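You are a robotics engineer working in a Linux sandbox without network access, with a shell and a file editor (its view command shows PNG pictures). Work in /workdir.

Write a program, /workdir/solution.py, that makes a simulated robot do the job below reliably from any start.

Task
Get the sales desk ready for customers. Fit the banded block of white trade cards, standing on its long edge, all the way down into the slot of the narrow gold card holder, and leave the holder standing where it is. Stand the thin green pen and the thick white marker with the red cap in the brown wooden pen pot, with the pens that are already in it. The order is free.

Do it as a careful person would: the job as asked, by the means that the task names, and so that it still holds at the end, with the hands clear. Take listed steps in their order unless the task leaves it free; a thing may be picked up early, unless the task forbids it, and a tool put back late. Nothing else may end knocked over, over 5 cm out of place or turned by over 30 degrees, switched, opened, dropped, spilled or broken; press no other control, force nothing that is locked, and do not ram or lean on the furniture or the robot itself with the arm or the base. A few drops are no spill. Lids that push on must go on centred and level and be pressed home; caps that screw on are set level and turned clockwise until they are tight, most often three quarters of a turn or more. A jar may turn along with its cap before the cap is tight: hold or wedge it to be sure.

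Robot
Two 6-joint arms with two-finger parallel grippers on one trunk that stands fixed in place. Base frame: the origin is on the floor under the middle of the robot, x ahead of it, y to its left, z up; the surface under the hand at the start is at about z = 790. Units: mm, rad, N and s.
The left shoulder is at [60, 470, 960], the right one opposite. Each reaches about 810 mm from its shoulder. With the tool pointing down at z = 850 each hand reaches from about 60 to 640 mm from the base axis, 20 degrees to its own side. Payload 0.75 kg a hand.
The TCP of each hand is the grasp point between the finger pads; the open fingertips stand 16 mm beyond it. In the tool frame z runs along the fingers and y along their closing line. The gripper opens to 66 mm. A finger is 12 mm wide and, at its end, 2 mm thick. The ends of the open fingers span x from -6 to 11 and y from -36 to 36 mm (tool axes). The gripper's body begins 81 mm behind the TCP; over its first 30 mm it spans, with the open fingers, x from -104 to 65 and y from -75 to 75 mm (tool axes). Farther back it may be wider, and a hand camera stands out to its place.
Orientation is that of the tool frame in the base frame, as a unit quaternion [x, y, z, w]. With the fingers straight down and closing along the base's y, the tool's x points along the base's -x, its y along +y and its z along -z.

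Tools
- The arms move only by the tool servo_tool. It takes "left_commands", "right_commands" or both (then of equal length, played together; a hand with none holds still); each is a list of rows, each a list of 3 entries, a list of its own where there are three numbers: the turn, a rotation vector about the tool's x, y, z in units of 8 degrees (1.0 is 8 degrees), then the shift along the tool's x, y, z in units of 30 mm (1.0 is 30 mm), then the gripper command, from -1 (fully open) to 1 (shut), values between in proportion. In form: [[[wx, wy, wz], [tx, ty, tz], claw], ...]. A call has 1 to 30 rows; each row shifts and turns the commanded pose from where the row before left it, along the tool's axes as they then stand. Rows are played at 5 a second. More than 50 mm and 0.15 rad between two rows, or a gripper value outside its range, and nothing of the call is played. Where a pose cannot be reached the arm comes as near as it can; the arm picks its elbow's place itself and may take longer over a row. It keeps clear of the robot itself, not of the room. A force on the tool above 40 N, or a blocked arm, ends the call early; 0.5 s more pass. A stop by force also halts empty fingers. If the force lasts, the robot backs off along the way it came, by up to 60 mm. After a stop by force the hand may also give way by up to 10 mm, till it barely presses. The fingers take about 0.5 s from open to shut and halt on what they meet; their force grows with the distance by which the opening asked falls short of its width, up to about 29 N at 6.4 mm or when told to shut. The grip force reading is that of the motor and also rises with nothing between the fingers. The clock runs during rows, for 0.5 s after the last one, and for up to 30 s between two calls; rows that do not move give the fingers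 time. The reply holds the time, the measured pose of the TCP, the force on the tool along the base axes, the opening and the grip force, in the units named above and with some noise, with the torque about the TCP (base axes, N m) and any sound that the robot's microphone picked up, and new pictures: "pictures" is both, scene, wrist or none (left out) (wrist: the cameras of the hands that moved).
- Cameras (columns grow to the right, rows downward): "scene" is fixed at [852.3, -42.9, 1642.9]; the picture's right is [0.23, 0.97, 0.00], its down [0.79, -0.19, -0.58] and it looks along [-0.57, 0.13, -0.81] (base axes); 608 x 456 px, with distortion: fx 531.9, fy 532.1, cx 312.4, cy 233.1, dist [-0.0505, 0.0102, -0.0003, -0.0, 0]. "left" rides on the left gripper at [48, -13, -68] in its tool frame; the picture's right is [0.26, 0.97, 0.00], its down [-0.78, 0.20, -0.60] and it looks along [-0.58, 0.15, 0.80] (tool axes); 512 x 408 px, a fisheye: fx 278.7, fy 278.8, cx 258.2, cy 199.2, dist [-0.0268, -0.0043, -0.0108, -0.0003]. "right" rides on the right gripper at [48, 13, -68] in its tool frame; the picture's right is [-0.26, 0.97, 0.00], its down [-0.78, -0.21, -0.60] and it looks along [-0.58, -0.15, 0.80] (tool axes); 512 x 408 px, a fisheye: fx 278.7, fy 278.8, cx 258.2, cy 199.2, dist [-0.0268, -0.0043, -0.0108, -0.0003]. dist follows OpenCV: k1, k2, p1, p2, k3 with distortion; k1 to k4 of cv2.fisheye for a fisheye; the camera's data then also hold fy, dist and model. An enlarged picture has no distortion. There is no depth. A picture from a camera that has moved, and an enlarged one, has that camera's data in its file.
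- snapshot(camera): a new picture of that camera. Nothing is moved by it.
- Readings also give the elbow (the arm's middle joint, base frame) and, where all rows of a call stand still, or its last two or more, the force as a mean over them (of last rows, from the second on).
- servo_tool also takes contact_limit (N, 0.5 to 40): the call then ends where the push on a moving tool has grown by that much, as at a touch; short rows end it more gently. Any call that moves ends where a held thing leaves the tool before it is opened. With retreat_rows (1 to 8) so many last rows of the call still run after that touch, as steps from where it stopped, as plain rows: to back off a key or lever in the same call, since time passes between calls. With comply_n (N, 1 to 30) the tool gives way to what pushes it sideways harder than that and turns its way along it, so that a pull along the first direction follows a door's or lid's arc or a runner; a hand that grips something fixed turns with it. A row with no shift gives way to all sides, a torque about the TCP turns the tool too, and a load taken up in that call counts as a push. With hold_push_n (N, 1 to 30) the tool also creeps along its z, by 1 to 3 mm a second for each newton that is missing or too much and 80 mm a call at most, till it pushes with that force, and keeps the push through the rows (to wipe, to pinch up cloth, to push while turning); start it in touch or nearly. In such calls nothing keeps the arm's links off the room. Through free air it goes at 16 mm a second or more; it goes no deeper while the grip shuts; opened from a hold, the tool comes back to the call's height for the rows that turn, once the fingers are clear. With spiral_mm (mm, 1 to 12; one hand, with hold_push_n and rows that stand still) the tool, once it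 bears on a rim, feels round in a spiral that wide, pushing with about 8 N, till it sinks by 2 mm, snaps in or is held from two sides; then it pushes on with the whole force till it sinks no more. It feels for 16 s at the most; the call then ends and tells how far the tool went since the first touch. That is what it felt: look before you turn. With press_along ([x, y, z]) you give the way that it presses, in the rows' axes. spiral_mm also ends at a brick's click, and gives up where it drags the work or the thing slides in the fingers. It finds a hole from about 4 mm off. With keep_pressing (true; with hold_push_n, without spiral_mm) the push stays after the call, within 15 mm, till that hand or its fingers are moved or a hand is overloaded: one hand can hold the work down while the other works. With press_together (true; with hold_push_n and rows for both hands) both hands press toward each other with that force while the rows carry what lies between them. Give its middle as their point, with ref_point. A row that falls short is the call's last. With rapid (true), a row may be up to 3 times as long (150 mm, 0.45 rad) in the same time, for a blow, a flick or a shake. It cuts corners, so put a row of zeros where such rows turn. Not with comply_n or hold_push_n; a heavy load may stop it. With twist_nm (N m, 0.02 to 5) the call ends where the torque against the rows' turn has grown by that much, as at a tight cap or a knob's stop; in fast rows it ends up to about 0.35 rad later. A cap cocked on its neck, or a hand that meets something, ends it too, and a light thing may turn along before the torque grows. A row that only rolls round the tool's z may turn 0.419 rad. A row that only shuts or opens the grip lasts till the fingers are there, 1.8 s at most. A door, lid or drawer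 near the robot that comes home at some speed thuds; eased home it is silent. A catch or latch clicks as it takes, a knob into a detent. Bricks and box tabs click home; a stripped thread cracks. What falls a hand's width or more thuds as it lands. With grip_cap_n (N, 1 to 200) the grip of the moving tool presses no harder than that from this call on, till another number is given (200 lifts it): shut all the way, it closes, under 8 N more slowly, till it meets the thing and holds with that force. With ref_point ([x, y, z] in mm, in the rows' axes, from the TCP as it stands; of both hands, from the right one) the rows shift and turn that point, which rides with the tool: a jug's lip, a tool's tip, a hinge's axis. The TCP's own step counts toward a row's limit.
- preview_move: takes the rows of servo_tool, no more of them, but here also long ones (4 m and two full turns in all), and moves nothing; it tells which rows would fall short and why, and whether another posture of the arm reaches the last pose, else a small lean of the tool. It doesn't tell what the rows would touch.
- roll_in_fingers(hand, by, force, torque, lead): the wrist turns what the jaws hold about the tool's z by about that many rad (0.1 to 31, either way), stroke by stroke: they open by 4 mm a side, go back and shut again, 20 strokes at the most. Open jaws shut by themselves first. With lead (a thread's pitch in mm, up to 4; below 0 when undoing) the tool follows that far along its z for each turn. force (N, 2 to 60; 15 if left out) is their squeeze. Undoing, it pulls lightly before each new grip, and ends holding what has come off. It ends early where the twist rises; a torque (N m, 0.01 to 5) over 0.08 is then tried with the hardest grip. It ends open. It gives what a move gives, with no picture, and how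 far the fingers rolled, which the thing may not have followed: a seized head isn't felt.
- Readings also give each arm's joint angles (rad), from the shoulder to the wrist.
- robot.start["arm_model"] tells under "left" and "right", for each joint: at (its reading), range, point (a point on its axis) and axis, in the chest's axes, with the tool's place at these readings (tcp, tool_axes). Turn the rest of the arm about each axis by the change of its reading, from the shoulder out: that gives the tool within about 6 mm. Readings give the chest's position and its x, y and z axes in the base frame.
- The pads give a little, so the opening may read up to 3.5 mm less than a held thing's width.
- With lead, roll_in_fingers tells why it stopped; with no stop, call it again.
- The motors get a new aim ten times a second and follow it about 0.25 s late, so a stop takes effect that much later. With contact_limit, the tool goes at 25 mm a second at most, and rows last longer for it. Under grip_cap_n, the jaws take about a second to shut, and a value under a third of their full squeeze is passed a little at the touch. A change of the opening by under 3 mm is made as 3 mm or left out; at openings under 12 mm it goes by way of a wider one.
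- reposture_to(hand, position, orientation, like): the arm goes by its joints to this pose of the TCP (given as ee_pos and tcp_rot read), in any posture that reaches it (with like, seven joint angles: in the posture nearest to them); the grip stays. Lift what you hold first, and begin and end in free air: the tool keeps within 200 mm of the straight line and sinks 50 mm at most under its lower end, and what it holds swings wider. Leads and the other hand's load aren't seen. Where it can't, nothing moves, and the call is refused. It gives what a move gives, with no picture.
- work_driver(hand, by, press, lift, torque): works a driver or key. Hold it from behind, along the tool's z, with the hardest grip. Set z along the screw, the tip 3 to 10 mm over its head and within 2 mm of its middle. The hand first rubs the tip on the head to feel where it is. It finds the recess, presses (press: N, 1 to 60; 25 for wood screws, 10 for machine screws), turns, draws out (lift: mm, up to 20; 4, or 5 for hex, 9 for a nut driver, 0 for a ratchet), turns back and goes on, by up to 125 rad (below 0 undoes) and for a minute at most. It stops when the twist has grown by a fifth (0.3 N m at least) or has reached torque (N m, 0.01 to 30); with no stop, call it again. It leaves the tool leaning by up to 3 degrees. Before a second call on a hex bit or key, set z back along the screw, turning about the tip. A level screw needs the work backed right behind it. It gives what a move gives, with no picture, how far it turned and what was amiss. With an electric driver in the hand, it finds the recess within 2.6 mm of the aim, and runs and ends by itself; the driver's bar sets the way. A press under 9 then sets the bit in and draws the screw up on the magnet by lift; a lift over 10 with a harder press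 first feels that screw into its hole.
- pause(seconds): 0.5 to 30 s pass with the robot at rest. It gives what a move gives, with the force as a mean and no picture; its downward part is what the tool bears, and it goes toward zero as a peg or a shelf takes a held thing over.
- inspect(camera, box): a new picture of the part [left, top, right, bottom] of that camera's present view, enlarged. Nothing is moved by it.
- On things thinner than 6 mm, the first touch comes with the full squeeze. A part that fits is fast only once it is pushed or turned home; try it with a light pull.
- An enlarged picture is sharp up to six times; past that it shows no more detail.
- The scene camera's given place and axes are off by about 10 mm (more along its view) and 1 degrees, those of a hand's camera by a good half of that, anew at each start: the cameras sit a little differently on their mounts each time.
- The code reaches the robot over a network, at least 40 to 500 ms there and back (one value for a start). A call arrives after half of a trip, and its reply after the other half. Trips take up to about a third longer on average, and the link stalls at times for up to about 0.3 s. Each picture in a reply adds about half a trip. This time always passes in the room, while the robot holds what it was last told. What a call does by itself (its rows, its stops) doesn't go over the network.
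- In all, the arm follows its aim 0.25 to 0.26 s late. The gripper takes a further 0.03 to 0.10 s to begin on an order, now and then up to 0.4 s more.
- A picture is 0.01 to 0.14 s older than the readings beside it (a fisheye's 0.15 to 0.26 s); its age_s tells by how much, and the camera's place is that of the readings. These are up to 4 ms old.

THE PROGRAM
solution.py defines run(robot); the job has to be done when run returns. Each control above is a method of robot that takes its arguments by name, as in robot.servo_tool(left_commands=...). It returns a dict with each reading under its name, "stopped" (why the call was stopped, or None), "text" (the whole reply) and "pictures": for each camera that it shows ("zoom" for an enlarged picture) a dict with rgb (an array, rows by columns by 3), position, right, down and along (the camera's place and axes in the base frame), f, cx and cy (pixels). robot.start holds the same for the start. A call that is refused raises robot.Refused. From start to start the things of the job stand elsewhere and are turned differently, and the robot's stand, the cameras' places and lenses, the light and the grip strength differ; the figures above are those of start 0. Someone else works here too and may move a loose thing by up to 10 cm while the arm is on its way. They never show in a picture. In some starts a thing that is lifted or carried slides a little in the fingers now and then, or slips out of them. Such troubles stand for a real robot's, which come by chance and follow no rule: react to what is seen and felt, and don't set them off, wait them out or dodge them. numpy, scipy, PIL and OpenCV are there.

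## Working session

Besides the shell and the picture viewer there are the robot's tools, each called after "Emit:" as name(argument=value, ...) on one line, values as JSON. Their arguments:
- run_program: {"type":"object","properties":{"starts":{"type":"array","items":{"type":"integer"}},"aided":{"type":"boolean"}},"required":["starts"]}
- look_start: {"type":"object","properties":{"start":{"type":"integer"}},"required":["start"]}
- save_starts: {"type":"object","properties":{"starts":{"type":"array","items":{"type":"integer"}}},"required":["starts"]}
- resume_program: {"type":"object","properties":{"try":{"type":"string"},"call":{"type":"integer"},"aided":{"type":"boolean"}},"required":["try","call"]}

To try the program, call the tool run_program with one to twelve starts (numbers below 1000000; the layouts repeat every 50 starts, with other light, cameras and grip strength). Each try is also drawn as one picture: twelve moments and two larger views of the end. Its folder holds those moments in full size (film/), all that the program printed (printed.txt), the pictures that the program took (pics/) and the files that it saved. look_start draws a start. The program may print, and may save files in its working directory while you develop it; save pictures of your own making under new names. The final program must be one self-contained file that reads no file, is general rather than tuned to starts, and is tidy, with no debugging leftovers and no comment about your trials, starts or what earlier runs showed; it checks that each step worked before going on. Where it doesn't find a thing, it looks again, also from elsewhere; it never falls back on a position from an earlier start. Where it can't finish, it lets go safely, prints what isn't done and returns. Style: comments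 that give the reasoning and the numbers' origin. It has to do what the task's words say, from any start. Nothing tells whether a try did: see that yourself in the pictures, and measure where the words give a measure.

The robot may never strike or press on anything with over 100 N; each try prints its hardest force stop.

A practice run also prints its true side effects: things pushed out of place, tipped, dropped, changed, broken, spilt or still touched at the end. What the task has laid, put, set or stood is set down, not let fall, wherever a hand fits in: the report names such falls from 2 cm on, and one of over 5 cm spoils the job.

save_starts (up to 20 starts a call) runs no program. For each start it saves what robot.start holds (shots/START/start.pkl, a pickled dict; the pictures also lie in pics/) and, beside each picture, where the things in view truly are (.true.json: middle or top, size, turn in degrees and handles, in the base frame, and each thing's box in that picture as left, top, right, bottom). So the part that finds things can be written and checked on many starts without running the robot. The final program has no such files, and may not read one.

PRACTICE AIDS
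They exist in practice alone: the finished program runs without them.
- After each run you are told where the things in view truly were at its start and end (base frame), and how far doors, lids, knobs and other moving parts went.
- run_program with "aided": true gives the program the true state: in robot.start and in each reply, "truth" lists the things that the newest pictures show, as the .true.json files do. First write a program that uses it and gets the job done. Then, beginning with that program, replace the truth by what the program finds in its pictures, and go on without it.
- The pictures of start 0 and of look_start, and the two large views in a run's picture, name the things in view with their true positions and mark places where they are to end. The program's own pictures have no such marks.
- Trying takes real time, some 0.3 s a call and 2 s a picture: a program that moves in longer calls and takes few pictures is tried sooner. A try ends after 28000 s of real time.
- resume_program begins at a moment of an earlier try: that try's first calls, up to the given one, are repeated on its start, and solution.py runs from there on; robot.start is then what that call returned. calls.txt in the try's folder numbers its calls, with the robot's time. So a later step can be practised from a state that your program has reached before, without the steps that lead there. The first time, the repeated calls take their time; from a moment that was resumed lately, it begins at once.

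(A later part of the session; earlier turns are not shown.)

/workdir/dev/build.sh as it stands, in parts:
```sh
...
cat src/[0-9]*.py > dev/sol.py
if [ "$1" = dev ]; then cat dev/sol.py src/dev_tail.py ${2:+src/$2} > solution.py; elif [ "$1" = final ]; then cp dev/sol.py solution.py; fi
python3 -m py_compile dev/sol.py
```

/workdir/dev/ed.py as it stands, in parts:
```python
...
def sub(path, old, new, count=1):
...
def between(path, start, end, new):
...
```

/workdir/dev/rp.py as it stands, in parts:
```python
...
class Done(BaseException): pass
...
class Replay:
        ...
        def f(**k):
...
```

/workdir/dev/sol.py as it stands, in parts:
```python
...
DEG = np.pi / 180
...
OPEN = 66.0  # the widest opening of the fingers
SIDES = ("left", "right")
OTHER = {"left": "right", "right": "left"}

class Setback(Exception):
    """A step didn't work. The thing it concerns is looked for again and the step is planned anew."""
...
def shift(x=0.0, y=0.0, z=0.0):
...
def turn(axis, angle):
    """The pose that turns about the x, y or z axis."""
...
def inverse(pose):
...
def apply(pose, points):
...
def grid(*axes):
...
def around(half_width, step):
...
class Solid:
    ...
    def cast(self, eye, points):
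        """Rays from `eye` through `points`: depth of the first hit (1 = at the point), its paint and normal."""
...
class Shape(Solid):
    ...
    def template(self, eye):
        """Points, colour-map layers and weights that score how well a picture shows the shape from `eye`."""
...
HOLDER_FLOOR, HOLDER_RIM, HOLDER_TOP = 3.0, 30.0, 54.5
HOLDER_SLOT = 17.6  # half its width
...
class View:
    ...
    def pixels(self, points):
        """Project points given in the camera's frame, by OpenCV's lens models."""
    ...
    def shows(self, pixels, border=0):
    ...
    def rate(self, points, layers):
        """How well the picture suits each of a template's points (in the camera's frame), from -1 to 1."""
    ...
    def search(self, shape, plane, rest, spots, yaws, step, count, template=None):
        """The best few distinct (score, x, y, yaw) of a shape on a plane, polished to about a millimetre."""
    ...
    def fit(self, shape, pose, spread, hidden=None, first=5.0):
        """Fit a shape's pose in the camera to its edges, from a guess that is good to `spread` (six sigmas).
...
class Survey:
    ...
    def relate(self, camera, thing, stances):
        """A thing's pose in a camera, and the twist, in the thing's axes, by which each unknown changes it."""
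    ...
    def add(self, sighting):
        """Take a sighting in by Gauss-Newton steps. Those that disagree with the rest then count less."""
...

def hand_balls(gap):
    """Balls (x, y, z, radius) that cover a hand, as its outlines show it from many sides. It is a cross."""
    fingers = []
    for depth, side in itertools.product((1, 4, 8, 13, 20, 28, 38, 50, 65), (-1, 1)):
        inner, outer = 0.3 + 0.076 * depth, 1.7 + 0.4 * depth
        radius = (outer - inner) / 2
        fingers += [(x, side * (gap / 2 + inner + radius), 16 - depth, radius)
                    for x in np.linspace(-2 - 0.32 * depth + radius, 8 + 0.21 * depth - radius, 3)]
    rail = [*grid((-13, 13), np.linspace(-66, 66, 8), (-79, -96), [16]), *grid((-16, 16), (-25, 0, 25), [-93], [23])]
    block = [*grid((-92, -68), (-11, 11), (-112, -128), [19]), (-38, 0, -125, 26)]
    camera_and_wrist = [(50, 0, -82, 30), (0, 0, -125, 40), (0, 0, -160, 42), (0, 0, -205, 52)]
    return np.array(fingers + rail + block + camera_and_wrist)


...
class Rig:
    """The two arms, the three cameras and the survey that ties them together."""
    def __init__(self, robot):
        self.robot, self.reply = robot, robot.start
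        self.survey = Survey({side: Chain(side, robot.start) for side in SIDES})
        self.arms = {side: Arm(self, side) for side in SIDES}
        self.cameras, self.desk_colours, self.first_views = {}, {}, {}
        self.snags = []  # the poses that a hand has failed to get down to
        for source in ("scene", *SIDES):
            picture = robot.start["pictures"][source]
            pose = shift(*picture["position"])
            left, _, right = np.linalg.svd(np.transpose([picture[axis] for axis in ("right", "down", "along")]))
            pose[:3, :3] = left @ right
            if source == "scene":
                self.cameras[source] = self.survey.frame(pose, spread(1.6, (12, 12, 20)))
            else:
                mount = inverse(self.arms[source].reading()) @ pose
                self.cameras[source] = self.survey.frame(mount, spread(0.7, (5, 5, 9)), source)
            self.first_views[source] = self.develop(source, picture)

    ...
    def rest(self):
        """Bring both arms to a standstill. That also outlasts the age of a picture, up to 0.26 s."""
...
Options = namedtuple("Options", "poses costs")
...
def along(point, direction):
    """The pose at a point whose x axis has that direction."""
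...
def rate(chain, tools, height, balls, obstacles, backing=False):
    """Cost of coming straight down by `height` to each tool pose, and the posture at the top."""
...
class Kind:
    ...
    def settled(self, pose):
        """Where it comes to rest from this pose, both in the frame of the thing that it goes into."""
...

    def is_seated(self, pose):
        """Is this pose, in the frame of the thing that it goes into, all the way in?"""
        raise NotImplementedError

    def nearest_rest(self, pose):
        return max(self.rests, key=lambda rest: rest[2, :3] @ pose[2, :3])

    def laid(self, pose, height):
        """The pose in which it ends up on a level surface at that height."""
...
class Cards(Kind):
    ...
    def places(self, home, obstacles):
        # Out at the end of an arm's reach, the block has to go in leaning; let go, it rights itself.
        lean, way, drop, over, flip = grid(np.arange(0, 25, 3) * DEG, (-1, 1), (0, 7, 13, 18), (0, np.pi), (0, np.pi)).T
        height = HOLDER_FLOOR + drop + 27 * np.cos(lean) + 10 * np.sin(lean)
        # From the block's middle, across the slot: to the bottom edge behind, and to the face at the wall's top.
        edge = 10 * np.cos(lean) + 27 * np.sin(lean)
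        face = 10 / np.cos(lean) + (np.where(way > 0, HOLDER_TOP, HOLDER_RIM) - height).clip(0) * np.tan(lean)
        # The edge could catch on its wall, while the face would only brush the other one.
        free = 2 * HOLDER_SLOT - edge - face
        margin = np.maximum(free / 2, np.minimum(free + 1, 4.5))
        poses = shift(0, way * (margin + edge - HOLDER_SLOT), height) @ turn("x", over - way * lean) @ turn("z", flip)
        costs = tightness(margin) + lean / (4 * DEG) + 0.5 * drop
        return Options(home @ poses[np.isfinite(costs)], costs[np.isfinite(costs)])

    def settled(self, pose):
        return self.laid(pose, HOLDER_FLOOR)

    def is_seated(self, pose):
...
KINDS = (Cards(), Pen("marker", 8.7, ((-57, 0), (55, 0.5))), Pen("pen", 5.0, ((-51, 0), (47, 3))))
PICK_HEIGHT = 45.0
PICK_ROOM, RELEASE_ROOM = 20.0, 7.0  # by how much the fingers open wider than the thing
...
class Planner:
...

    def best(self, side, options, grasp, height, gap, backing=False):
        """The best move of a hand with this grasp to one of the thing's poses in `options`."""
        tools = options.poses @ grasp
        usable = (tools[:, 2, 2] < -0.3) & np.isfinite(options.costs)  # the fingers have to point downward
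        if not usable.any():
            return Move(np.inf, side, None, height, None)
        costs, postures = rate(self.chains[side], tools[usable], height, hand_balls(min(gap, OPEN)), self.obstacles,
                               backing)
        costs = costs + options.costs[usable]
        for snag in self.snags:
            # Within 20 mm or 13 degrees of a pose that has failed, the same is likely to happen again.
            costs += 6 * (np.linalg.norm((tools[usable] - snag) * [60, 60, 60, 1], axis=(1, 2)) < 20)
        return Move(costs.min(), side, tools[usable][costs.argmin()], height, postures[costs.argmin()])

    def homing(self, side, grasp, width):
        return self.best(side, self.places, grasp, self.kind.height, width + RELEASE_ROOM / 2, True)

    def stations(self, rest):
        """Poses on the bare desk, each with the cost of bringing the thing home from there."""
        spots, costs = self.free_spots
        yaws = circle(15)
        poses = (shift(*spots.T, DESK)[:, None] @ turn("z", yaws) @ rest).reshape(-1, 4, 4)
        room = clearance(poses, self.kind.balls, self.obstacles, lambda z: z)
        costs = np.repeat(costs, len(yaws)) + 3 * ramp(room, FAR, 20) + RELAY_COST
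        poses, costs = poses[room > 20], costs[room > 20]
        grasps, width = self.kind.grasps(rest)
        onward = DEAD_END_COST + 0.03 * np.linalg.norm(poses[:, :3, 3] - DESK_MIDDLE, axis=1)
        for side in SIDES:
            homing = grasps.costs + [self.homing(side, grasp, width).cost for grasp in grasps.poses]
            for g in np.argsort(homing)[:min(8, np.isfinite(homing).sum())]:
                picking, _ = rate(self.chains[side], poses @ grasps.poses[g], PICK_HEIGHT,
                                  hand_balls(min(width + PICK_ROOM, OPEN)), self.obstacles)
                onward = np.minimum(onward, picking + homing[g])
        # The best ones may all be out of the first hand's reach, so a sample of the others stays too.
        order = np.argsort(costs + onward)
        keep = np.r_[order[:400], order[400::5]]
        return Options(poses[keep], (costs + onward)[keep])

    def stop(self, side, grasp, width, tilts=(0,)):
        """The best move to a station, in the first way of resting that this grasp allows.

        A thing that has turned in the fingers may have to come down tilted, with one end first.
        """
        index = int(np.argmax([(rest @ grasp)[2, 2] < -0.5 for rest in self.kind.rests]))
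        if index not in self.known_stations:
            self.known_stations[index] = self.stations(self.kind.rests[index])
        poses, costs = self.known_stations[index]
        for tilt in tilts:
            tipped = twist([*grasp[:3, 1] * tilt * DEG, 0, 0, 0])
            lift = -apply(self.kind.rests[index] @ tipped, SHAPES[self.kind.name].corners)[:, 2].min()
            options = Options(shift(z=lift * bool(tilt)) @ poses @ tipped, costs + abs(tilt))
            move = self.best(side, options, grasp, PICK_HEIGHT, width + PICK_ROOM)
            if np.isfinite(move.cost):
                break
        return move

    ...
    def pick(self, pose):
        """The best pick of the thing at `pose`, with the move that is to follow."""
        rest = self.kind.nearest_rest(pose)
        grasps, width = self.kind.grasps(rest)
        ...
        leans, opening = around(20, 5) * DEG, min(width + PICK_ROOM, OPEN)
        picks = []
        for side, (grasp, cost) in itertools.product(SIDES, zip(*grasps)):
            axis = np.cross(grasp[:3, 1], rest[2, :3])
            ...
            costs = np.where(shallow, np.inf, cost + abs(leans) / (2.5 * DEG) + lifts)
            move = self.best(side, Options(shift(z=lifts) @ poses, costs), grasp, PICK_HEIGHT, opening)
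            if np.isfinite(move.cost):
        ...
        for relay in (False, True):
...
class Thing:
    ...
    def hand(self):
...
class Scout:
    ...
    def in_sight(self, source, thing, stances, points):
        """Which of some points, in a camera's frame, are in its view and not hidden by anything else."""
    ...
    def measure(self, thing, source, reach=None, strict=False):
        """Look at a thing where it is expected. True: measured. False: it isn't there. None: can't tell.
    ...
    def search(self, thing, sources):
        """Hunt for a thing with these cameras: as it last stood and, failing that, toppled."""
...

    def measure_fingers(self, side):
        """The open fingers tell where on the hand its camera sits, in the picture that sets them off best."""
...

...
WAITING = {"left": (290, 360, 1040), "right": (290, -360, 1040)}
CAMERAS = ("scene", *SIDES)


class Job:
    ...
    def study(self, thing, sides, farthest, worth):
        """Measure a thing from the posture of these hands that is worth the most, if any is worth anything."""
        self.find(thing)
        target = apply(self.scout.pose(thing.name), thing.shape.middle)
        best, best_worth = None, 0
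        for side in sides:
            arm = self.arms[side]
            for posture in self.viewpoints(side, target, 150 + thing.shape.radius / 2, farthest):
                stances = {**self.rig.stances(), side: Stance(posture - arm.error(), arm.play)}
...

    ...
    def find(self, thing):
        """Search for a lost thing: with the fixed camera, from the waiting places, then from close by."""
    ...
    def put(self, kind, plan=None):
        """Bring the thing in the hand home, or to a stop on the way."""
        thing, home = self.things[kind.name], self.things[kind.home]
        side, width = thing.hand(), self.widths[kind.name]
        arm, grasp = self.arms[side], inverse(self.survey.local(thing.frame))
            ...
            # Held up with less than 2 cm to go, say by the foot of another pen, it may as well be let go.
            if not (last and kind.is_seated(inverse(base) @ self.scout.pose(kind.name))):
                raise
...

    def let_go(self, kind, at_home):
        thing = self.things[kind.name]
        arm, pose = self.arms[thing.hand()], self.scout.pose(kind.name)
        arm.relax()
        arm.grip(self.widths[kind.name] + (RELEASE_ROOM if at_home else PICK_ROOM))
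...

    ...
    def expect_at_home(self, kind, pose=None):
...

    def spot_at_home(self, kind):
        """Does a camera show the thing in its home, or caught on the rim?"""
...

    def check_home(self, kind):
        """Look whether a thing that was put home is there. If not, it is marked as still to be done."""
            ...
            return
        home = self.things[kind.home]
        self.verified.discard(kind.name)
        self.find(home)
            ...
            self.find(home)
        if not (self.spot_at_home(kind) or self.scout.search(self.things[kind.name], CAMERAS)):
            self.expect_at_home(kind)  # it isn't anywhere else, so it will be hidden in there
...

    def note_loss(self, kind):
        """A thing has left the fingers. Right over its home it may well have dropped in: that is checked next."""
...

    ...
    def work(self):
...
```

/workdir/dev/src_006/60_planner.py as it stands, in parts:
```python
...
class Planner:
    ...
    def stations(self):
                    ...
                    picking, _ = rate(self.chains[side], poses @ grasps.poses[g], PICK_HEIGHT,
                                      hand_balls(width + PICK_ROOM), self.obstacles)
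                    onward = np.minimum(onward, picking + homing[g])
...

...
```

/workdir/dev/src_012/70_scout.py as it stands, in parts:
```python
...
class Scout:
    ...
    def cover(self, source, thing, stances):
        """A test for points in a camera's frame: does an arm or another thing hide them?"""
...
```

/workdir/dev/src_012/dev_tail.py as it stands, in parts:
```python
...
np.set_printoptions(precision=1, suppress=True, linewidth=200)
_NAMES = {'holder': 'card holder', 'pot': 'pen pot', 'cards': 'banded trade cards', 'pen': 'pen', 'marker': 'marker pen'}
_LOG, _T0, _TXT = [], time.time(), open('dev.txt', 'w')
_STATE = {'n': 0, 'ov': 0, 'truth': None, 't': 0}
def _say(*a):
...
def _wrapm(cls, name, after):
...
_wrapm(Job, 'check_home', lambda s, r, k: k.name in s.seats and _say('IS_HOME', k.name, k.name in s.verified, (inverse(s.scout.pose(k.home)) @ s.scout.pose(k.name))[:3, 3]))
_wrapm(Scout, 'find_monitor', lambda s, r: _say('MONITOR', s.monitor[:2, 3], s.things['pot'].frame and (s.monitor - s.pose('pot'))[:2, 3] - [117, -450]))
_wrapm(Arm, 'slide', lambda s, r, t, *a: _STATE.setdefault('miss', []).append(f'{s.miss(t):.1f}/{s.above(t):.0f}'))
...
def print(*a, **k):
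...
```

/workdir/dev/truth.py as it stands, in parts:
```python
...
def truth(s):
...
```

```bash
cd /workdir && cat dev/rp.py dev/t31.py dev/ed.py; ls dev/sol0*.py; cat src/40_survey.py
```

```text
"""replay a logged run with the very code that made it, up to a call"""
import sys,pickle,importlib,numpy as np,cv2
sys.path.insert(0,'/workdir/dev')
class Done(BaseException): pass
def unpack(r):
    r=dict(r);r['pictures']={k:{**p,'rgb':cv2.imdecode(p['rgb'],1)} for k,p in r['pictures'].items()};return r
class Replay:
    class Refused(Exception): pass
    def __init__(s,run,last):
        s.L=pickle.load(open(f'/workdir/runs/{run}/log.pkl','rb'));s.start=unpack(s.L[0][2]);s.n=0;s.last=last
    def __getattr__(s,name):
        def f(**k):
            s.n+=1
            if s.n>s.last or s.n>=len(s.L): raise Done()
            n,kk,r=s.L[s.n]
            assert n==name,(s.n,n,name)
            if isinstance(r,str): raise s.Refused(r)
            return unpack(r)
        return f
def replay(mod,run,last):
    S=importlib.import_module(mod);r=Replay(run,last);job=S.Job(r)
    try: job.work()
    except Done: pass
    return S,job,r
"""trace of a held thing against its home: run mod a b name"""
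import sys;sys.path.insert(0,'/workdir/dev')
from rp import *
np.set_printoptions(precision=1,suppress=True,linewidth=200)
run,mod,a,b,name=sys.argv[1],sys.argv[2],int(sys.argv[3]),int(sys.argv[4]),sys.argv[5]
S=importlib.import_module(mod);r=Replay(run,b);job=S.Job(r)
old=S.Arm.slide
def slide(arm,t,*k):
    old(arm,t,*k)
    th=job.things[name]
    if r.n>=a and th.frame:
        H=S.inverse(job.scout.pose('holder' if name=='cards' else 'pot'));P=H@job.scout.pose(name)
        q=arm.posture();fr=arm.chain.frames(q);spare=606-np.linalg.norm(fr[4][:3,3]-arm.chain.shoulder)
        C=S.apply(P,th.shape.corners[:8]);C=C[np.argsort(C[:,2])][:4]
        print(r.n,'err',(H[:3,:3]@(arm.pose()-t)[:3,3]),'ang %.1f spare %.0f'%(S.apart(arm.pose(),t)[1]*57.3,spare),'lean %.0f'%(57.3*np.arcsin(P[2,1])),'low',*C,arm.rig.reply[arm.side+'_ft_force'])
S.Arm.slide=slide
try: job.work()
except Done: pass
import re
def sub(path, old, new, count=1):
    s=open(path).read()
    assert s.count(old)>=1, (path, old[:70])
    assert count!=1 or s.count(old)==1, ('multi', path, old[:70])
    open(path,'w').write(s.replace(old,new))
def between(path, start, end, new):
    s=open(path).read()
    assert s.count(start)==1, ('start',path,start,s.count(start))
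    a=s.index(start); b=s.index(end,a) if end else len(s)
    open(path,'w').write(s[:a]+new+s[b:])
dev/sol009.py
dev/sol010.py
dev/sol012.py
# ---------------------------------------------------------------------------------------------------
# The survey: one least-squares estimate of all that the readings and the camera data get wrong
# ---------------------------------------------------------------------------------------------------

# A pose known up to a small twist (its block of unknowns), in the room or riding on the hand of `side`.
Frame = namedtuple("Frame", "guess block side")
# An arm's joint readings, and the block of unknowns for the play that its joints have in this posture.
Stance = namedtuple("Stance", "joints play")
Sighting = namedtuple("Sighting", "camera thing stances fit weight")


def spread(degrees, millimetres):
    """Six sigmas, for the turns about and the shifts along a frame's axes."""
    return np.r_[np.broadcast_to(degrees, 3) * DEG, np.broadcast_to(millimetres, 3)]


class Survey:
    def __init__(self, chains):
        self.chains, self.sightings = chains, []
        self.values, self.sigmas, self.covariance = np.zeros(0), np.zeros(0), np.zeros((0, 0))
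        # Errors of this size in the six joints give the 2 to 6 degrees that the hand is said to be off.
        self.offsets = {side: self.block(np.array([1.2, 1.2, 1.2, 2.3, 2, 2.3]) * DEG) for side in SIDES}
        # The links also bend under their weight; the light wrist bends more per N m than the shoulder.
        self.sags = {side: self.block(np.array([0.01, 0.05, 0.05, 0.3, 0.3, 0.3]) * DEG) for side in SIDES}

    def block(self, sigmas):
        start = len(self.values)
        self.values, self.sigmas = np.r_[self.values, np.zeros(len(sigmas))], np.r_[self.sigmas, sigmas]
        self.covariance = block_diag(self.covariance, np.diag(np.square(sigmas)))
        return slice(start, len(self.values))

    def frame(self, guess, sigmas, side=None):
        return Frame(guess, self.block(sigmas), side)

    def play(self):
        return self.block(np.array([0.08, 0.08, 0.08, 0.25, 0.2, 0.5]) * DEG)

    def error(self, side, joints, play=None):
        """What has to be added to the joint readings to get the true angles."""
        error = self.values[self.offsets[side]] + self.values[self.sags[side]] * self.chains[side].loads(joints)
        return error if play is None else error + self.values[play]

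    def local(self, frame):
        return frame.guess @ twist(self.values[frame.block])

    def locate(self, frame, stances):
        """A frame's pose, and the twist by which each unknown moves it."""
        pose, slopes = self.local(frame), np.zeros((6, len(self.values)))
        if frame.side:
            chain, (joints, play) = self.chains[frame.side], stances[frame.side]
            frames = chain.frames(joints + self.error(frame.side, joints, play))
            slopes[:, self.offsets[frame.side]] = slopes[:, play] = chain.screws(frames)
            slopes[:, self.sags[frame.side]] = slopes[:, play] * chain.loads(joints)
            pose = frames[-1] @ pose
        slopes[:, frame.block] = adjoint(pose)
        return pose, slopes

    def relate(self, camera, thing, stances):
        """A thing's pose in a camera, and the twist, in the thing's axes, by which each unknown changes it."""
        (eye, eye_slopes), (pose, slopes) = self.locate(camera, stances), self.locate(thing, stances)
        return inverse(eye) @ pose, adjoint(inverse(pose)) @ (slopes - eye_slopes)

    def expect(self, camera, thing, stances):
        """A thing's pose in a camera, with its six sigmas."""
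        pose, slopes = self.relate(camera, thing, stances)
        return pose, np.sqrt(np.diag(slopes @ self.covariance @ slopes.T))

    def residual(self, sighting):
        pose, slopes = self.relate(sighting.camera, sighting.thing, sighting.stances)
        return untwist(inverse(sighting.fit.pose) @ pose) + sighting.fit.bias, slopes

    def sighting(self, camera, thing, stances, fit):
        # The shapes are good to about 0.3 mm and 0.3 degrees, and their size (hence the range) to 0.6 %.
        eye = inverse(fit.pose)[:3, 3]
        noise = np.diag(spread(0.3, 0.3) ** 2)
        noise[3:, 3:] += np.outer(eye, eye) * 0.006 ** 2
        weight = np.linalg.solve(np.eye(6) + fit.information @ noise, fit.information)
        return Sighting(camera, thing, stances, fit, weight)

    def surprise(self, sighting):
        """The squared distance, in sigmas, of a sighting from what the survey expects."""
        miss, slopes = self.residual(sighting)
        doubt = np.eye(6) + sighting.weight @ slopes @ self.covariance @ slopes.T
        return miss @ np.linalg.solve(doubt, sighting.weight @ miss)

    def add(self, sighting):
        """Take a sighting in by Gauss-Newton steps. Those that disagree with the rest then count less."""
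        self.sightings.append(sighting)
        for step in range(3):
            rows, weighted, misses = [], [], []
            for each in self.sightings:
                miss, slopes = self.residual(each)
                trust = 1 if step == 0 and each is sighting else 1 / (1 + (miss @ each.weight @ miss / 25) ** 2)
                rows.append(slopes * self.sigmas)
                weighted.append(trust * each.weight @ rows[-1])
                misses.append(miss)
            weighted = np.vstack(weighted)
            scaled = np.linalg.inv(np.vstack(rows).T @ weighted + np.eye(len(self.values)))
            self.values -= self.sigmas * (scaled @ (weighted.T @ np.concatenate(misses) + self.values / self.sigmas))
        self.covariance = scaled * np.outer(self.sigmas, self.sigmas)
```

```bash
cd /workdir && python3 - <<'E'
import sys;sys.path.insert(0,'dev')
from ed import *
P='src/60_planner.py';J='src/80_job.py'
sub(P,'''    def is_seated(self, pose):
        """Is this pose, in the frame of the thing that it goes into, all the way in?"""
        raise NotImplementedError
''','''    def is_seated(self, pose):
        """Is this pose, in the frame of the thing that it goes into, all the way in?"""
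        raise NotImplementedError

    def caught(self, seat):
        """The poses in which it could stay on the rim instead of reaching this seat."""
        return ()
''')
sub(P,'''        # Out at the end of an arm's reach, the block has to go in leaning; let go, it rights itself.
        lean, way, drop, over, flip = grid(np.arange(0, 25, 3) * DEG, (-1, 1), (0, 7, 13, 18), (0, np.pi), (0, np.pi)).T
''','''        # A lean keeps the fingers off the plate, or adds to an arm's reach. Let go, the block rights itself
        # from up to 20 degrees, its tipping angle, and from any lean that the tall plate allows.
        lean, drop, over, flip = grid(np.arange(-15, 25, 3) * DEG, (0, 7, 13, 18), (0, np.pi), (0, np.pi)).T
        lean, way = abs(lean), np.copysign(1, lean)
''')
sub(P,'''        return self.laid(pose, HOLDER_FLOOR)
''','''        # As it rights itself it may end anywhere across the slot, so the middle is the best guess.
        return shift(y=-np.clip(pose[1, 3], 10 - HOLDER_SLOT, HOLDER_SLOT - 10)) @ self.laid(pose, HOLDER_FLOOR)

    def caught(self, seat):
        # With one end on the rim, or with both.
        rise = HOLDER_RIM - HOLDER_FLOOR
        lifts, tilts = np.array([0.5, 0.5, 1]) * rise, np.array([-1, 1, 0]) * rise / 90
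        return shift(z=seat[2, 3] + lifts) @ turn("y", tilts) @ shift(z=-seat[2, 3]) @ seat
''')
sub(P,'''    def best(self, side, options, grasp, height, gap, backing=False):
        """The best move of a hand with this grasp to one of the thing's poses in `options`."""
''','''    def best(self, side, options, grasp, height, balls, backing=False):
        """The best move of a hand with this grasp to one of the thing's poses in `options`."""
''')
sub(P,'''        costs, postures = rate(self.chains[side], tools[usable], height, hand_balls(min(gap, OPEN)), self.obstacles,
                               backing)
''','''        costs, postures = rate(self.chains[side], tools[usable], height, balls, self.obstacles, backing)
''')
sub(P,"self.kind.height, width + RELEASE_ROOM / 2, True)","self.kind.height, hand_balls(width + RELEASE_ROOM / 2), True)")
sub(P,"hand_balls(min(width + PICK_ROOM, OPEN)), self.obstacles)","hand_balls(width + PICK_ROOM), self.obstacles)")
sub(P,"move = self.best(side, options, grasp, PICK_HEIGHT, width + PICK_ROOM)","move = self.best(side, options, grasp, PICK_HEIGHT, hand_balls(width + PICK_ROOM))")
sub(P,'''        picks = []
''','''        balls, picks = hand_balls(width, opening), []  # nothing else may get between the fingers as they shut
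''')
sub(P,"Options(shift(z=lifts) @ poses, costs), grasp, PICK_HEIGHT, opening)","Options(shift(z=lifts) @ poses, costs), grasp, PICK_HEIGHT, balls)")
R='src/50_rig.py'
sub(R,'''def hand_balls(gap):
    """Balls (x, y, z, radius) that cover a hand, as its outlines show it from many sides. It is a cross."""
    fingers = []
    for depth, side in itertools.product((1, 4, 8, 13, 20, 28, 38, 50, 65), (-1, 1)):
''','''def hand_balls(*gaps):
    """Balls (x, y, z, radius) that cover a hand at these openings, as its outlines show it. It is a cross."""
    fingers = []
    for gap, depth, side in itertools.product(np.minimum(gaps, OPEN), (1, 4, 8, 13, 20, 28, 38, 50, 65), (-1, 1)):
''')
between(J,'    def spot_at_home(self, kind):','    def check_home(self, kind):','''    def at_home(self, kind):
        """A thing's pose in the frame of its home."""
        return inverse(self.scout.pose(kind.home)) @ self.scout.pose(kind.name)

    def spot_at_home(self, kind):
        """Does a camera show the thing all the way in its home?"""
        thing = self.things[kind.name]
        self.expect_at_home(kind)
        if kind.home == "pot":
            # Only an end sticks out, too little for an edge fit.
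            glimpses = (self.scout.glimpse(thing, source, 21, 0.08) for source in CAMERAS)
            return any(glimpse and glimpse.quality > 0.4 for glimpse in glimpses)
        return any([self.scout.measure(thing, source, 6) for source in CAMERAS]) and kind.is_seated(self.at_home(kind))

    def spot_on_rim(self, kind):
        """Is it caught on the rim? A glint behind the holder can mimic that, so two cameras have to agree."""
        for pose in kind.caught(kind.settled(self.seats[kind.name])):
            self.expect_at_home(kind, pose)
            if [self.scout.measure(self.things[kind.name], source, 6, True) for source in CAMERAS].count(True) > 1:
                return True
        return False

''')
between(J,"        if not (self.spot_at_home(kind) or self.scout.search(","    def note_loss(",'''        if not (self.spot_at_home(kind) or self.spot_on_rim(kind) or self.scout.search(thing, CAMERAS)):
            self.expect_at_home(kind)  # it isn't anywhere else, so it will be hidden in there
        elif kind.is_seated(self.at_home(kind)):
            self.verified.add(kind.name)
        else:
            del self.seats[kind.name]

''')
sub(J,'''        home = self.things[kind.home]
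        self.verified.discard''','''        thing, home = self.things[kind.name], self.things[kind.home]
        self.verified.discard''')
sub(J,'''        return any([self.scout.measure(thing, source, 6) for source in CAMERAS]) and kind.is_seated(self.at_home(kind))''',
'''        measured = any([self.scout.measure(thing, source, 6) for source in CAMERAS])
        return measured and kind.is_seated(self.at_home(kind))''')
sub(J,'''            self.find(thing)
            before = self.scout.pose(kind.name)
''','''            self.find(thing)
            if kind.is_seated(self.at_home(kind)):
                self.seats[kind.name] = self.at_home(kind)
                raise Setback(f"the search for the {kind.name} has ended in the {kind.home}")
            before = self.scout.pose(kind.name)
''')
sub(J,"if not (last and kind.is_seated(inverse(base) @ self.scout.pose(kind.name))):","if not (last and kind.is_seated(self.at_home(kind))):")
sub(J,'''        arm, pose = self.arms[thing.hand()], self.scout.pose(kind.name)
''','''        arm, pose = self.arms[thing.hand()], self.scout.pose(kind.name)
''')
E
grep -n "hand_balls" src/*.py | cut -c1-160; bash dev/build.sh; cat > dev/t32.py <<'E'
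"""replay to the first check of the seated cards; then try the new check on the holder's zooms"""
import sys;sys.path.insert(0,'/workdir/dev')
from rp import *
import sol as N
np.set_printoptions(precision=1,suppress=True,linewidth=200)
run,mod=sys.argv[1:3]
S=importlib.import_module(mod);r=Replay(run,9999);job=S.Job(r)
last={}
oz=S.Rig.zoom
def zoom(s,src,p):
    v=oz(s,src,p);last[src]=v;return v
S.Rig.zoom=zoom
def spot(self,kind):
    S.Rig.zoom=lambda s,src,p:last[src]
    K=N.KINDS[0];th=self.things['cards'];seat=K.settled(self.seats['cards']);out=[]
    oo=S.Scout.outline;og=S.Scout.glimpse;L={}
    def outline(s,*a): L['f']=oo(s,*a);return L['f']
    def glimpse(s,*a): L.clear();L['g']=og(s,*a);return L['g']
    S.Scout.outline=outline;S.Scout.glimpse=glimpse
    for i,pose in enumerate([seat,*K.caught(seat)]):
        self.expect_at_home(kind,pose);o=''
        for src in S.CAMERAS:
            m=self.scout.measure(th,src,6,i>0);g=L['g'];f=L.get('f')
            o+=f" {str(m)[0]}"+(f" q{g.quality:.2f}/{g.weakest:.2f}" if g else ' -')+(f" sh{f.share:.2f}" if f else '')+' |'
        print(run,i,o,(S.inverse(self.scout.pose('holder'))@self.scout.pose('cards'))[:3,3])
    raise Done()
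S.Job.spot_at_home=spot
try: job.work()
except Done: pass
E
export OMP_NUM_THREADS=1; ls runs | grep "01[02]_" | sed 's/\(0..\)\(_.*\)/\1\2 sol\1/' | timeout 560 xargs -P2 -L1 python3 dev/t32.py 2>&1 | grep -v Setback | cut -c1-170
```

```text
src/50_rig.py:19:def hand_balls(*gaps):
src/60_planner.py:296:        return self.best(side, self.places, grasp, self.kind.height, hand_balls(width + RELEASE_ROOM / 2), True)
src/60_planner.py:312:                                  hand_balls(width + PICK_ROOM), self.obstacles)
src/60_planner.py:332:            move = self.best(side, options, grasp, PICK_HEIGHT, hand_balls(width + PICK_ROOM))
src/60_planner.py:349:        balls, picks = hand_balls(width, opening), []  # nothing else may get between the fingers as they shut
src/80_job.py:39:        balls = hand_balls(arm.gap())
src/80_job.py:71:        gaps = clearance(tools[keep], hand_balls(OPEN) + [0, 0, 0, 15], self.obstacles(side, True))
src/x_carve.py:16:    ok = (costs[:, 0] < 2) & (clearance(tools, hand_balls(OPEN), job.obstacles(side, True)) > 35) & (abs(postures[:, 0, 3]) < 1.5)
010_start1 0  T q0.63/-0.15 sh0.45 | N q0.45/-0.15 sh0.35 | N q0.08/0.27 | [-3.  -5.1 55.8]
010_start1 1  N q0.65/-0.15 | F q0.13/-0.15 | F q-0.30/-0.38 | [-8.8 -3.8 74.8]
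010_start1 2  N q0.55/-0.15 | F q0.10/-0.20 | F q-0.22/-0.24 | [10.4 -3.8 74.3]
010_start1 3  N q0.54/-0.08 | F q-0.24/-0.31 | F q-0.39/-0.44 | [ 0.8 -3.8 89.5]
010_start14 0  F q0.29/0.05 | F q0.23/-0.11 | F q0.26/-0.15 | [-0.   4.4 65.6]
010_start14 1  F q0.07/-0.00 | F q-0.15/-0.38 | F q-0.21/-0.09 | [-10.5   4.4  77.5]
010_start14 2  F q0.23/-0.09 | F q0.01/-0.15 | F q0.09/-0.20 | [10.5  4.4 77.5]
010_start14 3  F q-0.10/-0.24 | F q-0.38/-0.40 | F q-0.27/-0.23 | [-0.   4.4 92.6]
010_start20 0  N q0.41/0.27 sh0.27 | N q0.37/0.04 sh0.33 | N q0.35/-0.04 sh0.26 | [-0.   2.3 62.4]
010_start20 1  N q0.36/0.28 | F q0.07/-0.17 | F q0.09/-0.14 | [-9.6  2.3 74.4]
010_start20 2  N q0.36/0.46 | F q-0.04/-0.16 | F q0.21/-0.17 | [ 9.6  2.3 74.5]
010_start20 3  F q0.23/0.11 | F q-0.34/-0.45 | F q-0.07/-0.20 | [-0.   2.3 89.4]
Traceback (most recent call last):
  File "/workdir/dev/t32.py", line 28, in <module>
    try: job.work()
         ~~~~~~~~^^
  File "/workdir/dev/sol010.py", line 1934, in work
    self.attempt(self.check_home, kind)
    ~~~~~~~~~~~~^^^^^^^^^^^^^^^^^^^^^^^
  File "/workdir/dev/sol010.py", line 1897, in attempt
    step(*arguments)
    ~~~~^^^^^^^^^^^^
  File "/workdir/dev/sol010.py", line 1861, in check_home
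    if not (self.spot_at_home(kind) or self.scout.search(self.things[kind.name], CAMERAS)):
            ~~~~~~~~~~~~~~~~~^^^^^^
  File "/workdir/dev/t32.py", line 15, in spot
    K=N.KINDS[0];th=self.things['cards'];seat=K.settled(self.seats['cards']);out=[]
                                                        ~~~~~~~~~~^^^^^^^^^
KeyError: 'cards'
010_start28 0  N q-0.06/-0.17 | F q0.13/-0.16 | N q0.41/0.61 sh0.35 | [-2.6 -2.4 62. ]
010_start28 1  F q-0.15/0.11 | F q-0.13/-0.13 | F q-0.02/-0.10 | [-11.9  -2.4  73.3]
010_start28 2  N - | F q-0.24/-0.15 | F q0.08/0.06 | [ 7.  -2.4 74.8]
010_start28 3  F q-0.25/-0.82 | F q-0.56/-0.53 | F q-0.25/-0.61 | [-2.6 -2.4 89. ]
010_start29 0  T q0.48/0.28 sh0.74 | F q0.26/0.30 | F q0.07/-0.12 | [ 5.4  1.6 53.9]
010_start29 1  N q0.42/0.09 | F q-0.33/-0.37 | F q-0.02/-0.10 | [-11.1   4.2  79.3]
010_start29 2  N q0.51/0.42 | F q-0.24/-0.28 | F q-0.15/-0.16 | [11.1  4.2 79.3]
010_start29 3  N q0.31/0.20 | F q-0.74/-0.95 | F q-0.05/-0.20 | [ 0.   4.2 94.5]
012_start10 0  N - | T q0.88/1.00 sh0.89 | N - | [ 0.3  0.9 30.7]
012_start10 1  N - | N q0.44/-0.02 | N - | [-0.9 -0.  43.2]
012_start10 2  N - | T q0.62/0.36 sh0.57 | N - | [-0.6 -4.3 34.3]
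012_start10 3  F q-0.02/0.08 | F q0.23/-0.13 | F q0.21/0.23 | [-1. -0. 57.]
012_start11 0  T q0.41/0.01 sh0.73 | T q0.69/0.79 sh0.98 | N - | [-0.7 -1.9 29.4]
012_start11 1  N q0.31/0.15 | N q0.51/0.36 | N - | [ 0.1  0.  43.5]
012_start11 2  N q0.59/0.95 sh0.53 | T q0.77/0.77 sh0.73 | N - | [-7.4 -4.6 39.9]
012_start11 3  N q0.30/0.31 | N q0.48/0.34 | F q0.26/0.31 | [ 0.1  0.  57. ]
012_start16 0  T q0.74/0.84 sh0.83 | N - | N q0.26/0.95 | [ 0.7 -4.  27.7]
012_start16 1  N q0.60/0.38 sh0.20 | N - | N q0.46/-0.16 | [ 1.   0.  43.8]
012_start16 2  T q0.65/0.74 sh0.76 | N - | F q0.23/-0.15 | [ 3.1  4.2 40.6]
012_start16 3  N q0.47/0.52 | F q0.20/0.20 | F q0.29/-0.15 | [ 1.  0. 57.]
012_start27 0  T q0.79/0.31 sh0.67 | T q0.63/0.08 sh0.69 | T q0.81/0.77 sh0.97 | [ 4.   9.4 29. ]
012_start27 1  N q0.63/0.73 sh0.31 | N q0.60/0.23 | N q0.50/0.14 | [ 1.8  0.  44.1]
012_start27 2  N q0.53/0.65 | F q0.25/0.03 | N q0.73/0.66 sh0.40 | [ 1.8 -0.  42.9]
012_start27 3  N q0.54/0.62 | N q0.34/0.14 | F q0.26/-0.10 | [ 1.9  0.  57. ]
012_start29 0  T q0.75/0.28 sh0.51 | N - | T q0.62/0.99 sh1.00 | [-3.6  0.7 29.8]
012_start29 1  T q0.68/0.47 sh0.78 | N - | N q0.34/0.02 | [-6.8 -0.7 37.8]
012_start29 2  T q0.72/0.77 sh0.88 | N - | T q0.58/0.93 sh0.61 | [-4.6 -3.5 33.2]
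012_start29 3  T q0.57/0.63 sh0.67 | N - | N q0.35/-0.07 | [-0.6  5.2 49.4]
012_start3 0  N q0.76/-0.15 sh0.33 | N - | T q0.71/0.41 sh0.78 | [11.3 10.3 25.6]
012_start3 1  T q0.58/0.53 sh0.59 | N - | N q0.58/0.49 sh0.32 | [ 0.5  1.9 34.3]
012_start3 2  N q0.36/-0.15 | N - | N q0.47/-0.07 | [-0.3  0.  43.6]
012_start3 3  N q0.51/0.12 | F q0.04/0.04 | N q0.41/-0.15 | [-0.3  0.  57. ]
```

```bash
cd /workdir && python3 - <<'E'
import sys;sys.path.insert(0,'dev')
from ed import *
P='src/60_planner.py';J='src/80_job.py';C='src/70_scout.py'
sub(P,'''
    def caught(self, seat):
        """The poses in which it could stay on the rim instead of reaching this seat."""
        return ()
''','')
between(P,"        # As it rights itself it may end anywhere across the slot","    def is_seated(self, pose):\n        # Caught",'''        return self.laid(pose, HOLDER_FLOOR)

    def outcomes(self, pose):
        """Where it may be after it was let go in this pose: anywhere in the slot, or with an end on the rim."""
        x, y, yaw, lifted = grid((-4, 0, 4), around(7, 3.5), (-0.08, 0, 0.08), (0, -1, 1)).T
        rise = (HOLDER_RIM - HOLDER_FLOOR) * lifted
        same_way_up = np.diag([*np.sign(np.diag(pose))])
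        return shift(x, y, HOLDER_FLOOR + 27 + abs(rise) / 2) @ turn("z", yaw) @ turn("y", rise / 90) @ same_way_up

''')
sub(C,'''    def measure_fingers(self, side):''','''    def vote(self, thing, home, poses):
        """For each camera and each pose in the frame of `home`: the share of a thing's outline that shows its
        main colour, less the share that shows another. What is hidden counts neither way."""
        self.rig.rest()
        stances, key, votes = self.rig.stances(), thing.shape.key, []
        for source in CAMERAS:
            seen = self.survey.relate(self.rig.cameras[source], home.frame, stances)[0] @ poses
            points, layers, _ = thing.shape.template(inverse(seen[0])[:3, 3])
            points = apply(seen, points[layers == key]).reshape(-1, 3)
            signs = np.where(self.rig.zoom(source, points).rate(points, key) > 0.4, 1, -1)
            votes.append((signs * self.in_sight(source, thing, stances, points)).reshape(len(poses), -1).mean(1))
        return np.array(votes)

    def measure_fingers(self, side):''')
sub(J,'''CAMERAS = ("scene", *SIDES)\n''','')
sub('src/10_geometry.py','''OTHER = {''','''CAMERAS = ("scene", *SIDES)\nOTHER = {''')
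sub('src/50_rig.py','''for source in ("scene", *SIDES):''','''for source in CAMERAS:''')
E
bash dev/build.sh; cat > dev/t32.py <<'E'
"""replay to the checks of the seated cards; try the vote on the holder's zooms"""
import sys;sys.path.insert(0,'/workdir/dev')
from rp import *
import sol as N
np.set_printoptions(precision=2,suppress=True,linewidth=200)
run,mod=sys.argv[1:3]
S=importlib.import_module(mod);r=Replay(run,9999);job=S.Job(r)
last={}
oz=S.Rig.zoom
def zoom(s,src,p):
    v=oz(s,src,p);last[src]=v;return v
S.Rig.zoom=zoom
def spot(self,kind):
    if kind.name!='cards': raise Done()
    S.Rig.zoom=lambda s,src,p:last[src]
    K=N.KINDS[0];poses=K.outcomes(self.seats['cards'])
    V=N.Scout.vote(self.scout,self.things['cards'],self.things['holder'],poses)
    seated=np.array([K.is_seated(p) for p in poses]);T=V.sum(0)
    a=np.where(seated,T,-9).argmax();b=np.where(~seated,T,-9).argmax()
    print(run,seated.sum(),len(seated),'seated',V[:,a],poses[a,:3,3],'raised',V[:,b],'margin %.2f'%(T[a]-T[b]))
    raise Done()
S.Job.spot_at_home=spot
try: job.work()
except Done: pass
E
export OMP_NUM_THREADS=1; ls runs | grep "01[02]_" | sed 's/\(0..\)\(_.*\)/\1\2 sol\1/' | timeout 560 xargs -P2 -L1 python3 dev/t32.py 2>&1 | grep -v Setback | cut -c1-170
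```

```text
010_start1 45 135 seated [0.82 0.77 0.12] [ 0.   3.5 30. ] raised [0.79 0.65 0.08] margin 0.19
010_start14 45 135 seated [0.84 0.72 0.72] [ 4.   3.5 30. ] raised [0.83 0.62 0.74] margin 0.09
010_start20 45 135 seated [0.8  0.61 0.83] [ 0.   3.5 30. ] raised [0.7  0.67 0.74] margin 0.13
010_start28 45 135 seated [0.02 0.74 0.1 ] [-4.  7. 30.] raised [0.1  0.62 0.3 ] margin -0.15
010_start29 45 135 seated [0.67 0.16 0.57] [ 0.  -3.5 30. ] raised [0.71 0.1  0.67] margin -0.08
012_start10 45 135 seated [0.14 0.8  0.12] [ 0.   3.5 30. ] raised [0.16 0.65 0.13] margin 0.13
012_start11 45 135 seated [0.96 0.19 0.13] [ 0.  -3.5 30. ] raised [0.96 0.21 0.14] margin -0.04
012_start16 45 135 seated [0.56 0.12 0.5 ] [ 0. -7. 30.] raised [0.61 0.09 0.72] margin -0.24
012_start27 45 135 seated [0.33 0.78 0.65] [ 4.  7. 30.] raised [0.44 0.77 0.48] margin 0.07
012_start29 45 135 seated [0.63 0.15 0.63] [-4.  0. 30.] raised [0.68 0.11 0.83] margin -0.21
012_start3 45 135 seated [0.69 0.13 0.61] [ 0.  7. 30.] raised [0.76 0.   0.53] margin 0.14
```

```bash
cd /workdir && python3 - <<'E'
import sys;sys.path.insert(0,'dev')
from ed import *
C='src/70_scout.py'
between(C,"    def vote(self, thing, home, poses):","    def measure_fingers(",'''    def vote(self, thing, home, poses):
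        """How well each camera (rows) bears out each pose of a thing (columns) in the frame of its home.

        Rays 2.5 mm apart that would hit its main colour vote for or against; 1 stands for 10 cm2 in favour.
        """
        self.rig.rest()
        stances, key, votes = self.rig.stances(), thing.shape.key, np.zeros((len(CAMERAS), len(poses)))
        for row, source in zip(votes, CAMERAS):
            seen = self.survey.relate(self.rig.cameras[source], home.frame, stances)[0] @ poses
            middle = seen[:, :3, 3].mean(0)
            rays = apply(along(middle, middle), grid([0], around(65, 2.5), around(65, 2.5)))
            view, hidden = self.rig.zoom(source, rays), self.cover(source, thing, stances)
            signs = np.where(view.rate(rays, key) > 0.4, 1, -1) * view.shows(view.pixels(rays))
            for column, back in enumerate(inverse(seen)):
                depths, paints, _ = thing.shape.cast(back[:3, 3], apply(back, rays))
                hits = paints == key
                row[column] = signs[hits] @ ~hidden(rays[hits] * depths[hits, None]) * 2.5 ** 2 / 1000
        return votes

''')
E
bash dev/build.sh
export OMP_NUM_THREADS=1; time (ls runs | grep "01[02]_" | sed 's/\(0..\)\(_.*\)/\1\2 sol\1/' | timeout 560 xargs -P2 -L1 python3 dev/t32.py 2>&1 | grep -v Setback | cut -c1-170)
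```

```text
010_start1 45 135 seated [2.46 2.83 0.99] [ 0.   3.5 30. ] raised [2.27 1.77 0.13] margin 2.09
010_start14 45 135 seated [1.89 2.58 1.95] [ 0.   3.5 30. ] raised [1.49 1.42 1.36] margin 2.15
010_start20 45 135 seated [1.71 1.71 1.88] [ 0.   3.5 30. ] raised [1.36 1.17 1.32] margin 1.46
010_start28 45 135 seated [0.64 3.   1.27] [ 0.  0. 30.] raised [-0.08  1.99  1.28] margin 1.72
010_start29 45 135 seated [1.49 1.18 3.27] [ 0.  0. 30.] raised [1.38 0.2  2.6 ] margin 1.76
012_start10 45 135 seated [1.07 3.51 0.96] [ 0.   3.5 30. ] raised [0.2  2.01 0.33] margin 3.01
012_start11 45 135 seated [1.7  0.95 0.93] [ 0.  -3.5 30. ] raised [1.56 0.49 0.49] margin 1.04
012_start16 45 135 seated [1.46 1.22 3.04] [ 0.  0. 30.] raised [1.31 0.38 2.94] margin 1.10
012_start27 45 135 seated [1.3  1.12 3.01] [ 4.  7. 30.] raised [1.12 0.97 1.43] margin 1.91
012_start29 45 135 seated [1.67 1.23 3.33] [-4.   3.5 30. ] raised [1.34 0.28 3.6 ] margin 1.01
012_start3 45 135 seated [2.77 0.99 1.24] [ 0.  7. 30.] raised [ 2.49 -0.34  0.68] margin 2.18
real	3m8.185s
user	5m57.326s
sys	0m1.758s
```

```bash
cd /workdir && python3 - <<'E'
import sys;sys.path.insert(0,'dev')
from ed import *
C='src/70_scout.py';J='src/80_job.py'
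between(C,"    def vote(self, thing, home, poses):","    def measure_fingers(",'''    def vote(self, thing, home, poses):
        """How well the cameras together bear out each of some poses of a thing, given in the frame of its home.

        Rays 2.5 mm apart that would hit its main colour vote for or against. The result is the net area in cm2.
        """
        self.rig.rest()
        stances, key, votes = self.rig.stances(), thing.shape.key, np.zeros(len(poses))
        for source in CAMERAS:
            seen = self.survey.relate(self.rig.cameras[source], home.frame, stances)[0] @ poses
            middle = seen[:, :3, 3].mean(0)
            rays = apply(along(middle, middle), grid([0], around(65, 2.5), around(65, 2.5)))
            view, hidden = self.rig.zoom(source, rays), self.cover(source, thing, stances)
            signs = np.where(view.rate(rays, key) > 0.4, 1, -1) * view.shows(view.pixels(rays))
            for index, back in enumerate(inverse(seen)):
                depths, paints, _ = thing.shape.cast(back[:3, 3], apply(back, rays))
                hits = paints == key
                votes[index] += signs[hits] @ ~hidden(rays[hits] * depths[hits, None]) * 0.25 ** 2
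        return votes

''')
between(J,"    def spot_at_home(self, kind):","    def check_home(self, kind):",'''    def spot_at_home(self, kind):
        """Does a camera show the thing in its home, or caught on the rim? Too little shows for an edge fit."""
        thing = self.things[kind.name]
        if kind.home == "pot":
            self.expect_at_home(kind)
            glimpses = (self.scout.glimpse(thing, source, 21, 0.08) for source in CAMERAS)
            return any(glimpse and glimpse.quality > 0.4 for glimpse in glimpses)
        poses = kind.outcomes(self.seats[kind.name])
        votes = self.scout.vote(thing, self.things[kind.home], poses)
        self.expect_at_home(kind, poses[votes.argmax()])
        return votes.max() > 18  # the block's top alone has that many cm2

''')
sub(J,"self.spot_at_home(kind) or self.spot_on_rim(kind) or self.scout.search","self.spot_at_home(kind) or self.scout.search")
sub('src/dev_tail.py',"_wrapm(Scout, 'find_monitor'","""def _vote(s, r, t, h, P):
    low = P[:, 2, 3] < 35
    _say('VOTE seated', r[low].max().round(), P[low][r[low].argmax(), :3, 3], 'raised', r[~low].max().round())
_wrapm(Scout, 'vote', _vote)
_wrapm(Scout, 'find_monitor'""")
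open('src/x_tip.py','w').write('''

_oldplaces = Cards.places
def _places(self, home, obstacles):
    o = _oldplaces(self, home, obstacles)
    if _STATE.get('tip'): o = Options(home @ shift(x=_STATE['tip']) @ inverse(home) @ o.poses, o.costs)
    return o
Cards.places = _places
_wrapm(Job, 'let_go', lambda s, r, k, h: h and _STATE.pop('tip', 0))
_run2 = run
def run(robot):
    c = [t['centre'] for t in robot.start.get('truth') or [] if t['name'] == 'banded trade cards']
    for where, tip in TIPS:
        if c and np.hypot(*(np.array(c[0][:2]) - where)) < 3: _STATE['tip'] = tip; _say('TIP', tip)
    _run2(robot)
''')
sys.path.insert(0,'/workdir/dev')
from truth import *
T=[(list(map(float,truth(s)['banded trade cards']['centre'][:2])),t) for s,t in((12,10),(13,-10))]
open('src/x_tip.py','a').write(f'TIPS = {T}\n');print(T)
E
bash dev/build.sh dev x_tip.py && cp dev/sol.py dev/sol013.py; export OMP_NUM_THREADS=1; timeout 500 python3 dev/t11.py 11 16 v | cut -c1-200; python3 -m pyflakes dev/sol.py 2>&1 | head
```

```text
[([467.0, -78.0], 10), ([489.0, -48.0], -10)]
11 cards 23.3 | r 3.5 t20 l0 hd108 | HOME r 19.8 t29 l21 hd59 az90 r6 z50 2s
11 marker 11.3 | r 0.0 t0 l0 hd-29 | relay r 11.3 t0 l0 hd60 at [460. -90.] || l 1.9 t45 l0 hd-30 | l 2.4 t45 l3 hd-23 az70 r25 z77 3s
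11 pen 3.6 | l 2.5 t30 l0 hd-124 | HOME l 1.0 t65 l2 hd-39 az160 r27 z81 1s
12 cards 7.7 | r 0.2 t10 l0 hd100 | HOME r 7.6 t18 l15 hd51 az-90 r4 z32 1s
12 marker 12.2 | r 0.0 t0 l0 hd21 | relay r 12.2 t0 l0 hd90 at [410. -30.] || l 1.8 t45 l0 hd-0 | l 3.4 t45 l3 hd-23 az70 r25 z77 4s
12 pen 7.0 | l 5.6 t30 l0 hd6 | HOME l 1.4 t65 l2 hd-39 az160 r27 z81 1s
13 cards 9.3 | r 1.9 t30 l0 hd-28 | HOME r 7.4 t33 l15 hd52 az-90 r4 z32 1s
13 marker 11.2 | r 0.0 t0 l0 hd133 | relay r 11.2 t0 l0 hd75 at [460. -60.] || l 1.9 t45 l0 hd-15 | l 2.4 t45 l3 hd-23 az70 r25 z77 3s
13 pen 7.5 | l 6.1 t30 l0 hd-54 | HOME l 1.3 t65 l2 hd-39 az160 r27 z81 1s
14 cards 8.4 | r 0.5 t20 l0 hd-4 | HOME r 7.9 t25 l15 hd52 az-90 r4 z32 0s
14 marker 12.2 | r 0.0 t0 l0 hd122 | relay r 12.2 t0 l0 hd-90 at [410. -30.] || l 1.8 t45 l0 hd-0 | l 3.3 t45 l3 hd-23 az70 r25 z77 4s
14 pen 6.4 | l 5.4 t30 l0 hd-8 | HOME l 1.0 t65 l2 hd-39 az160 r27 z81 1s
15 cards 14.3 | r 0.0 t0 l0 hd-125 | relay r 14.3 t0 l0 hd15 at [410. -30.] || l 0.5 t10 l0 hd-75 | l 6.6 t16 l12 hd-43 az-90 r3 z31 2s
15 marker 12.2 | r 0.0 t0 l0 hd-133 | relay r 12.2 t0 l0 hd60 at [ 440. -120.] || l 1.8 t45 l0 hd-30 | l 3.4 t45 l3 hd-23 az70 r25 z77 4s
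15 pen 3.5 | l 2.5 t30 l0 hd-153 | HOME l 1.1 t65 l2 hd-39 az160 r27 z81 1s
python3.13: No module named pyflakes
```

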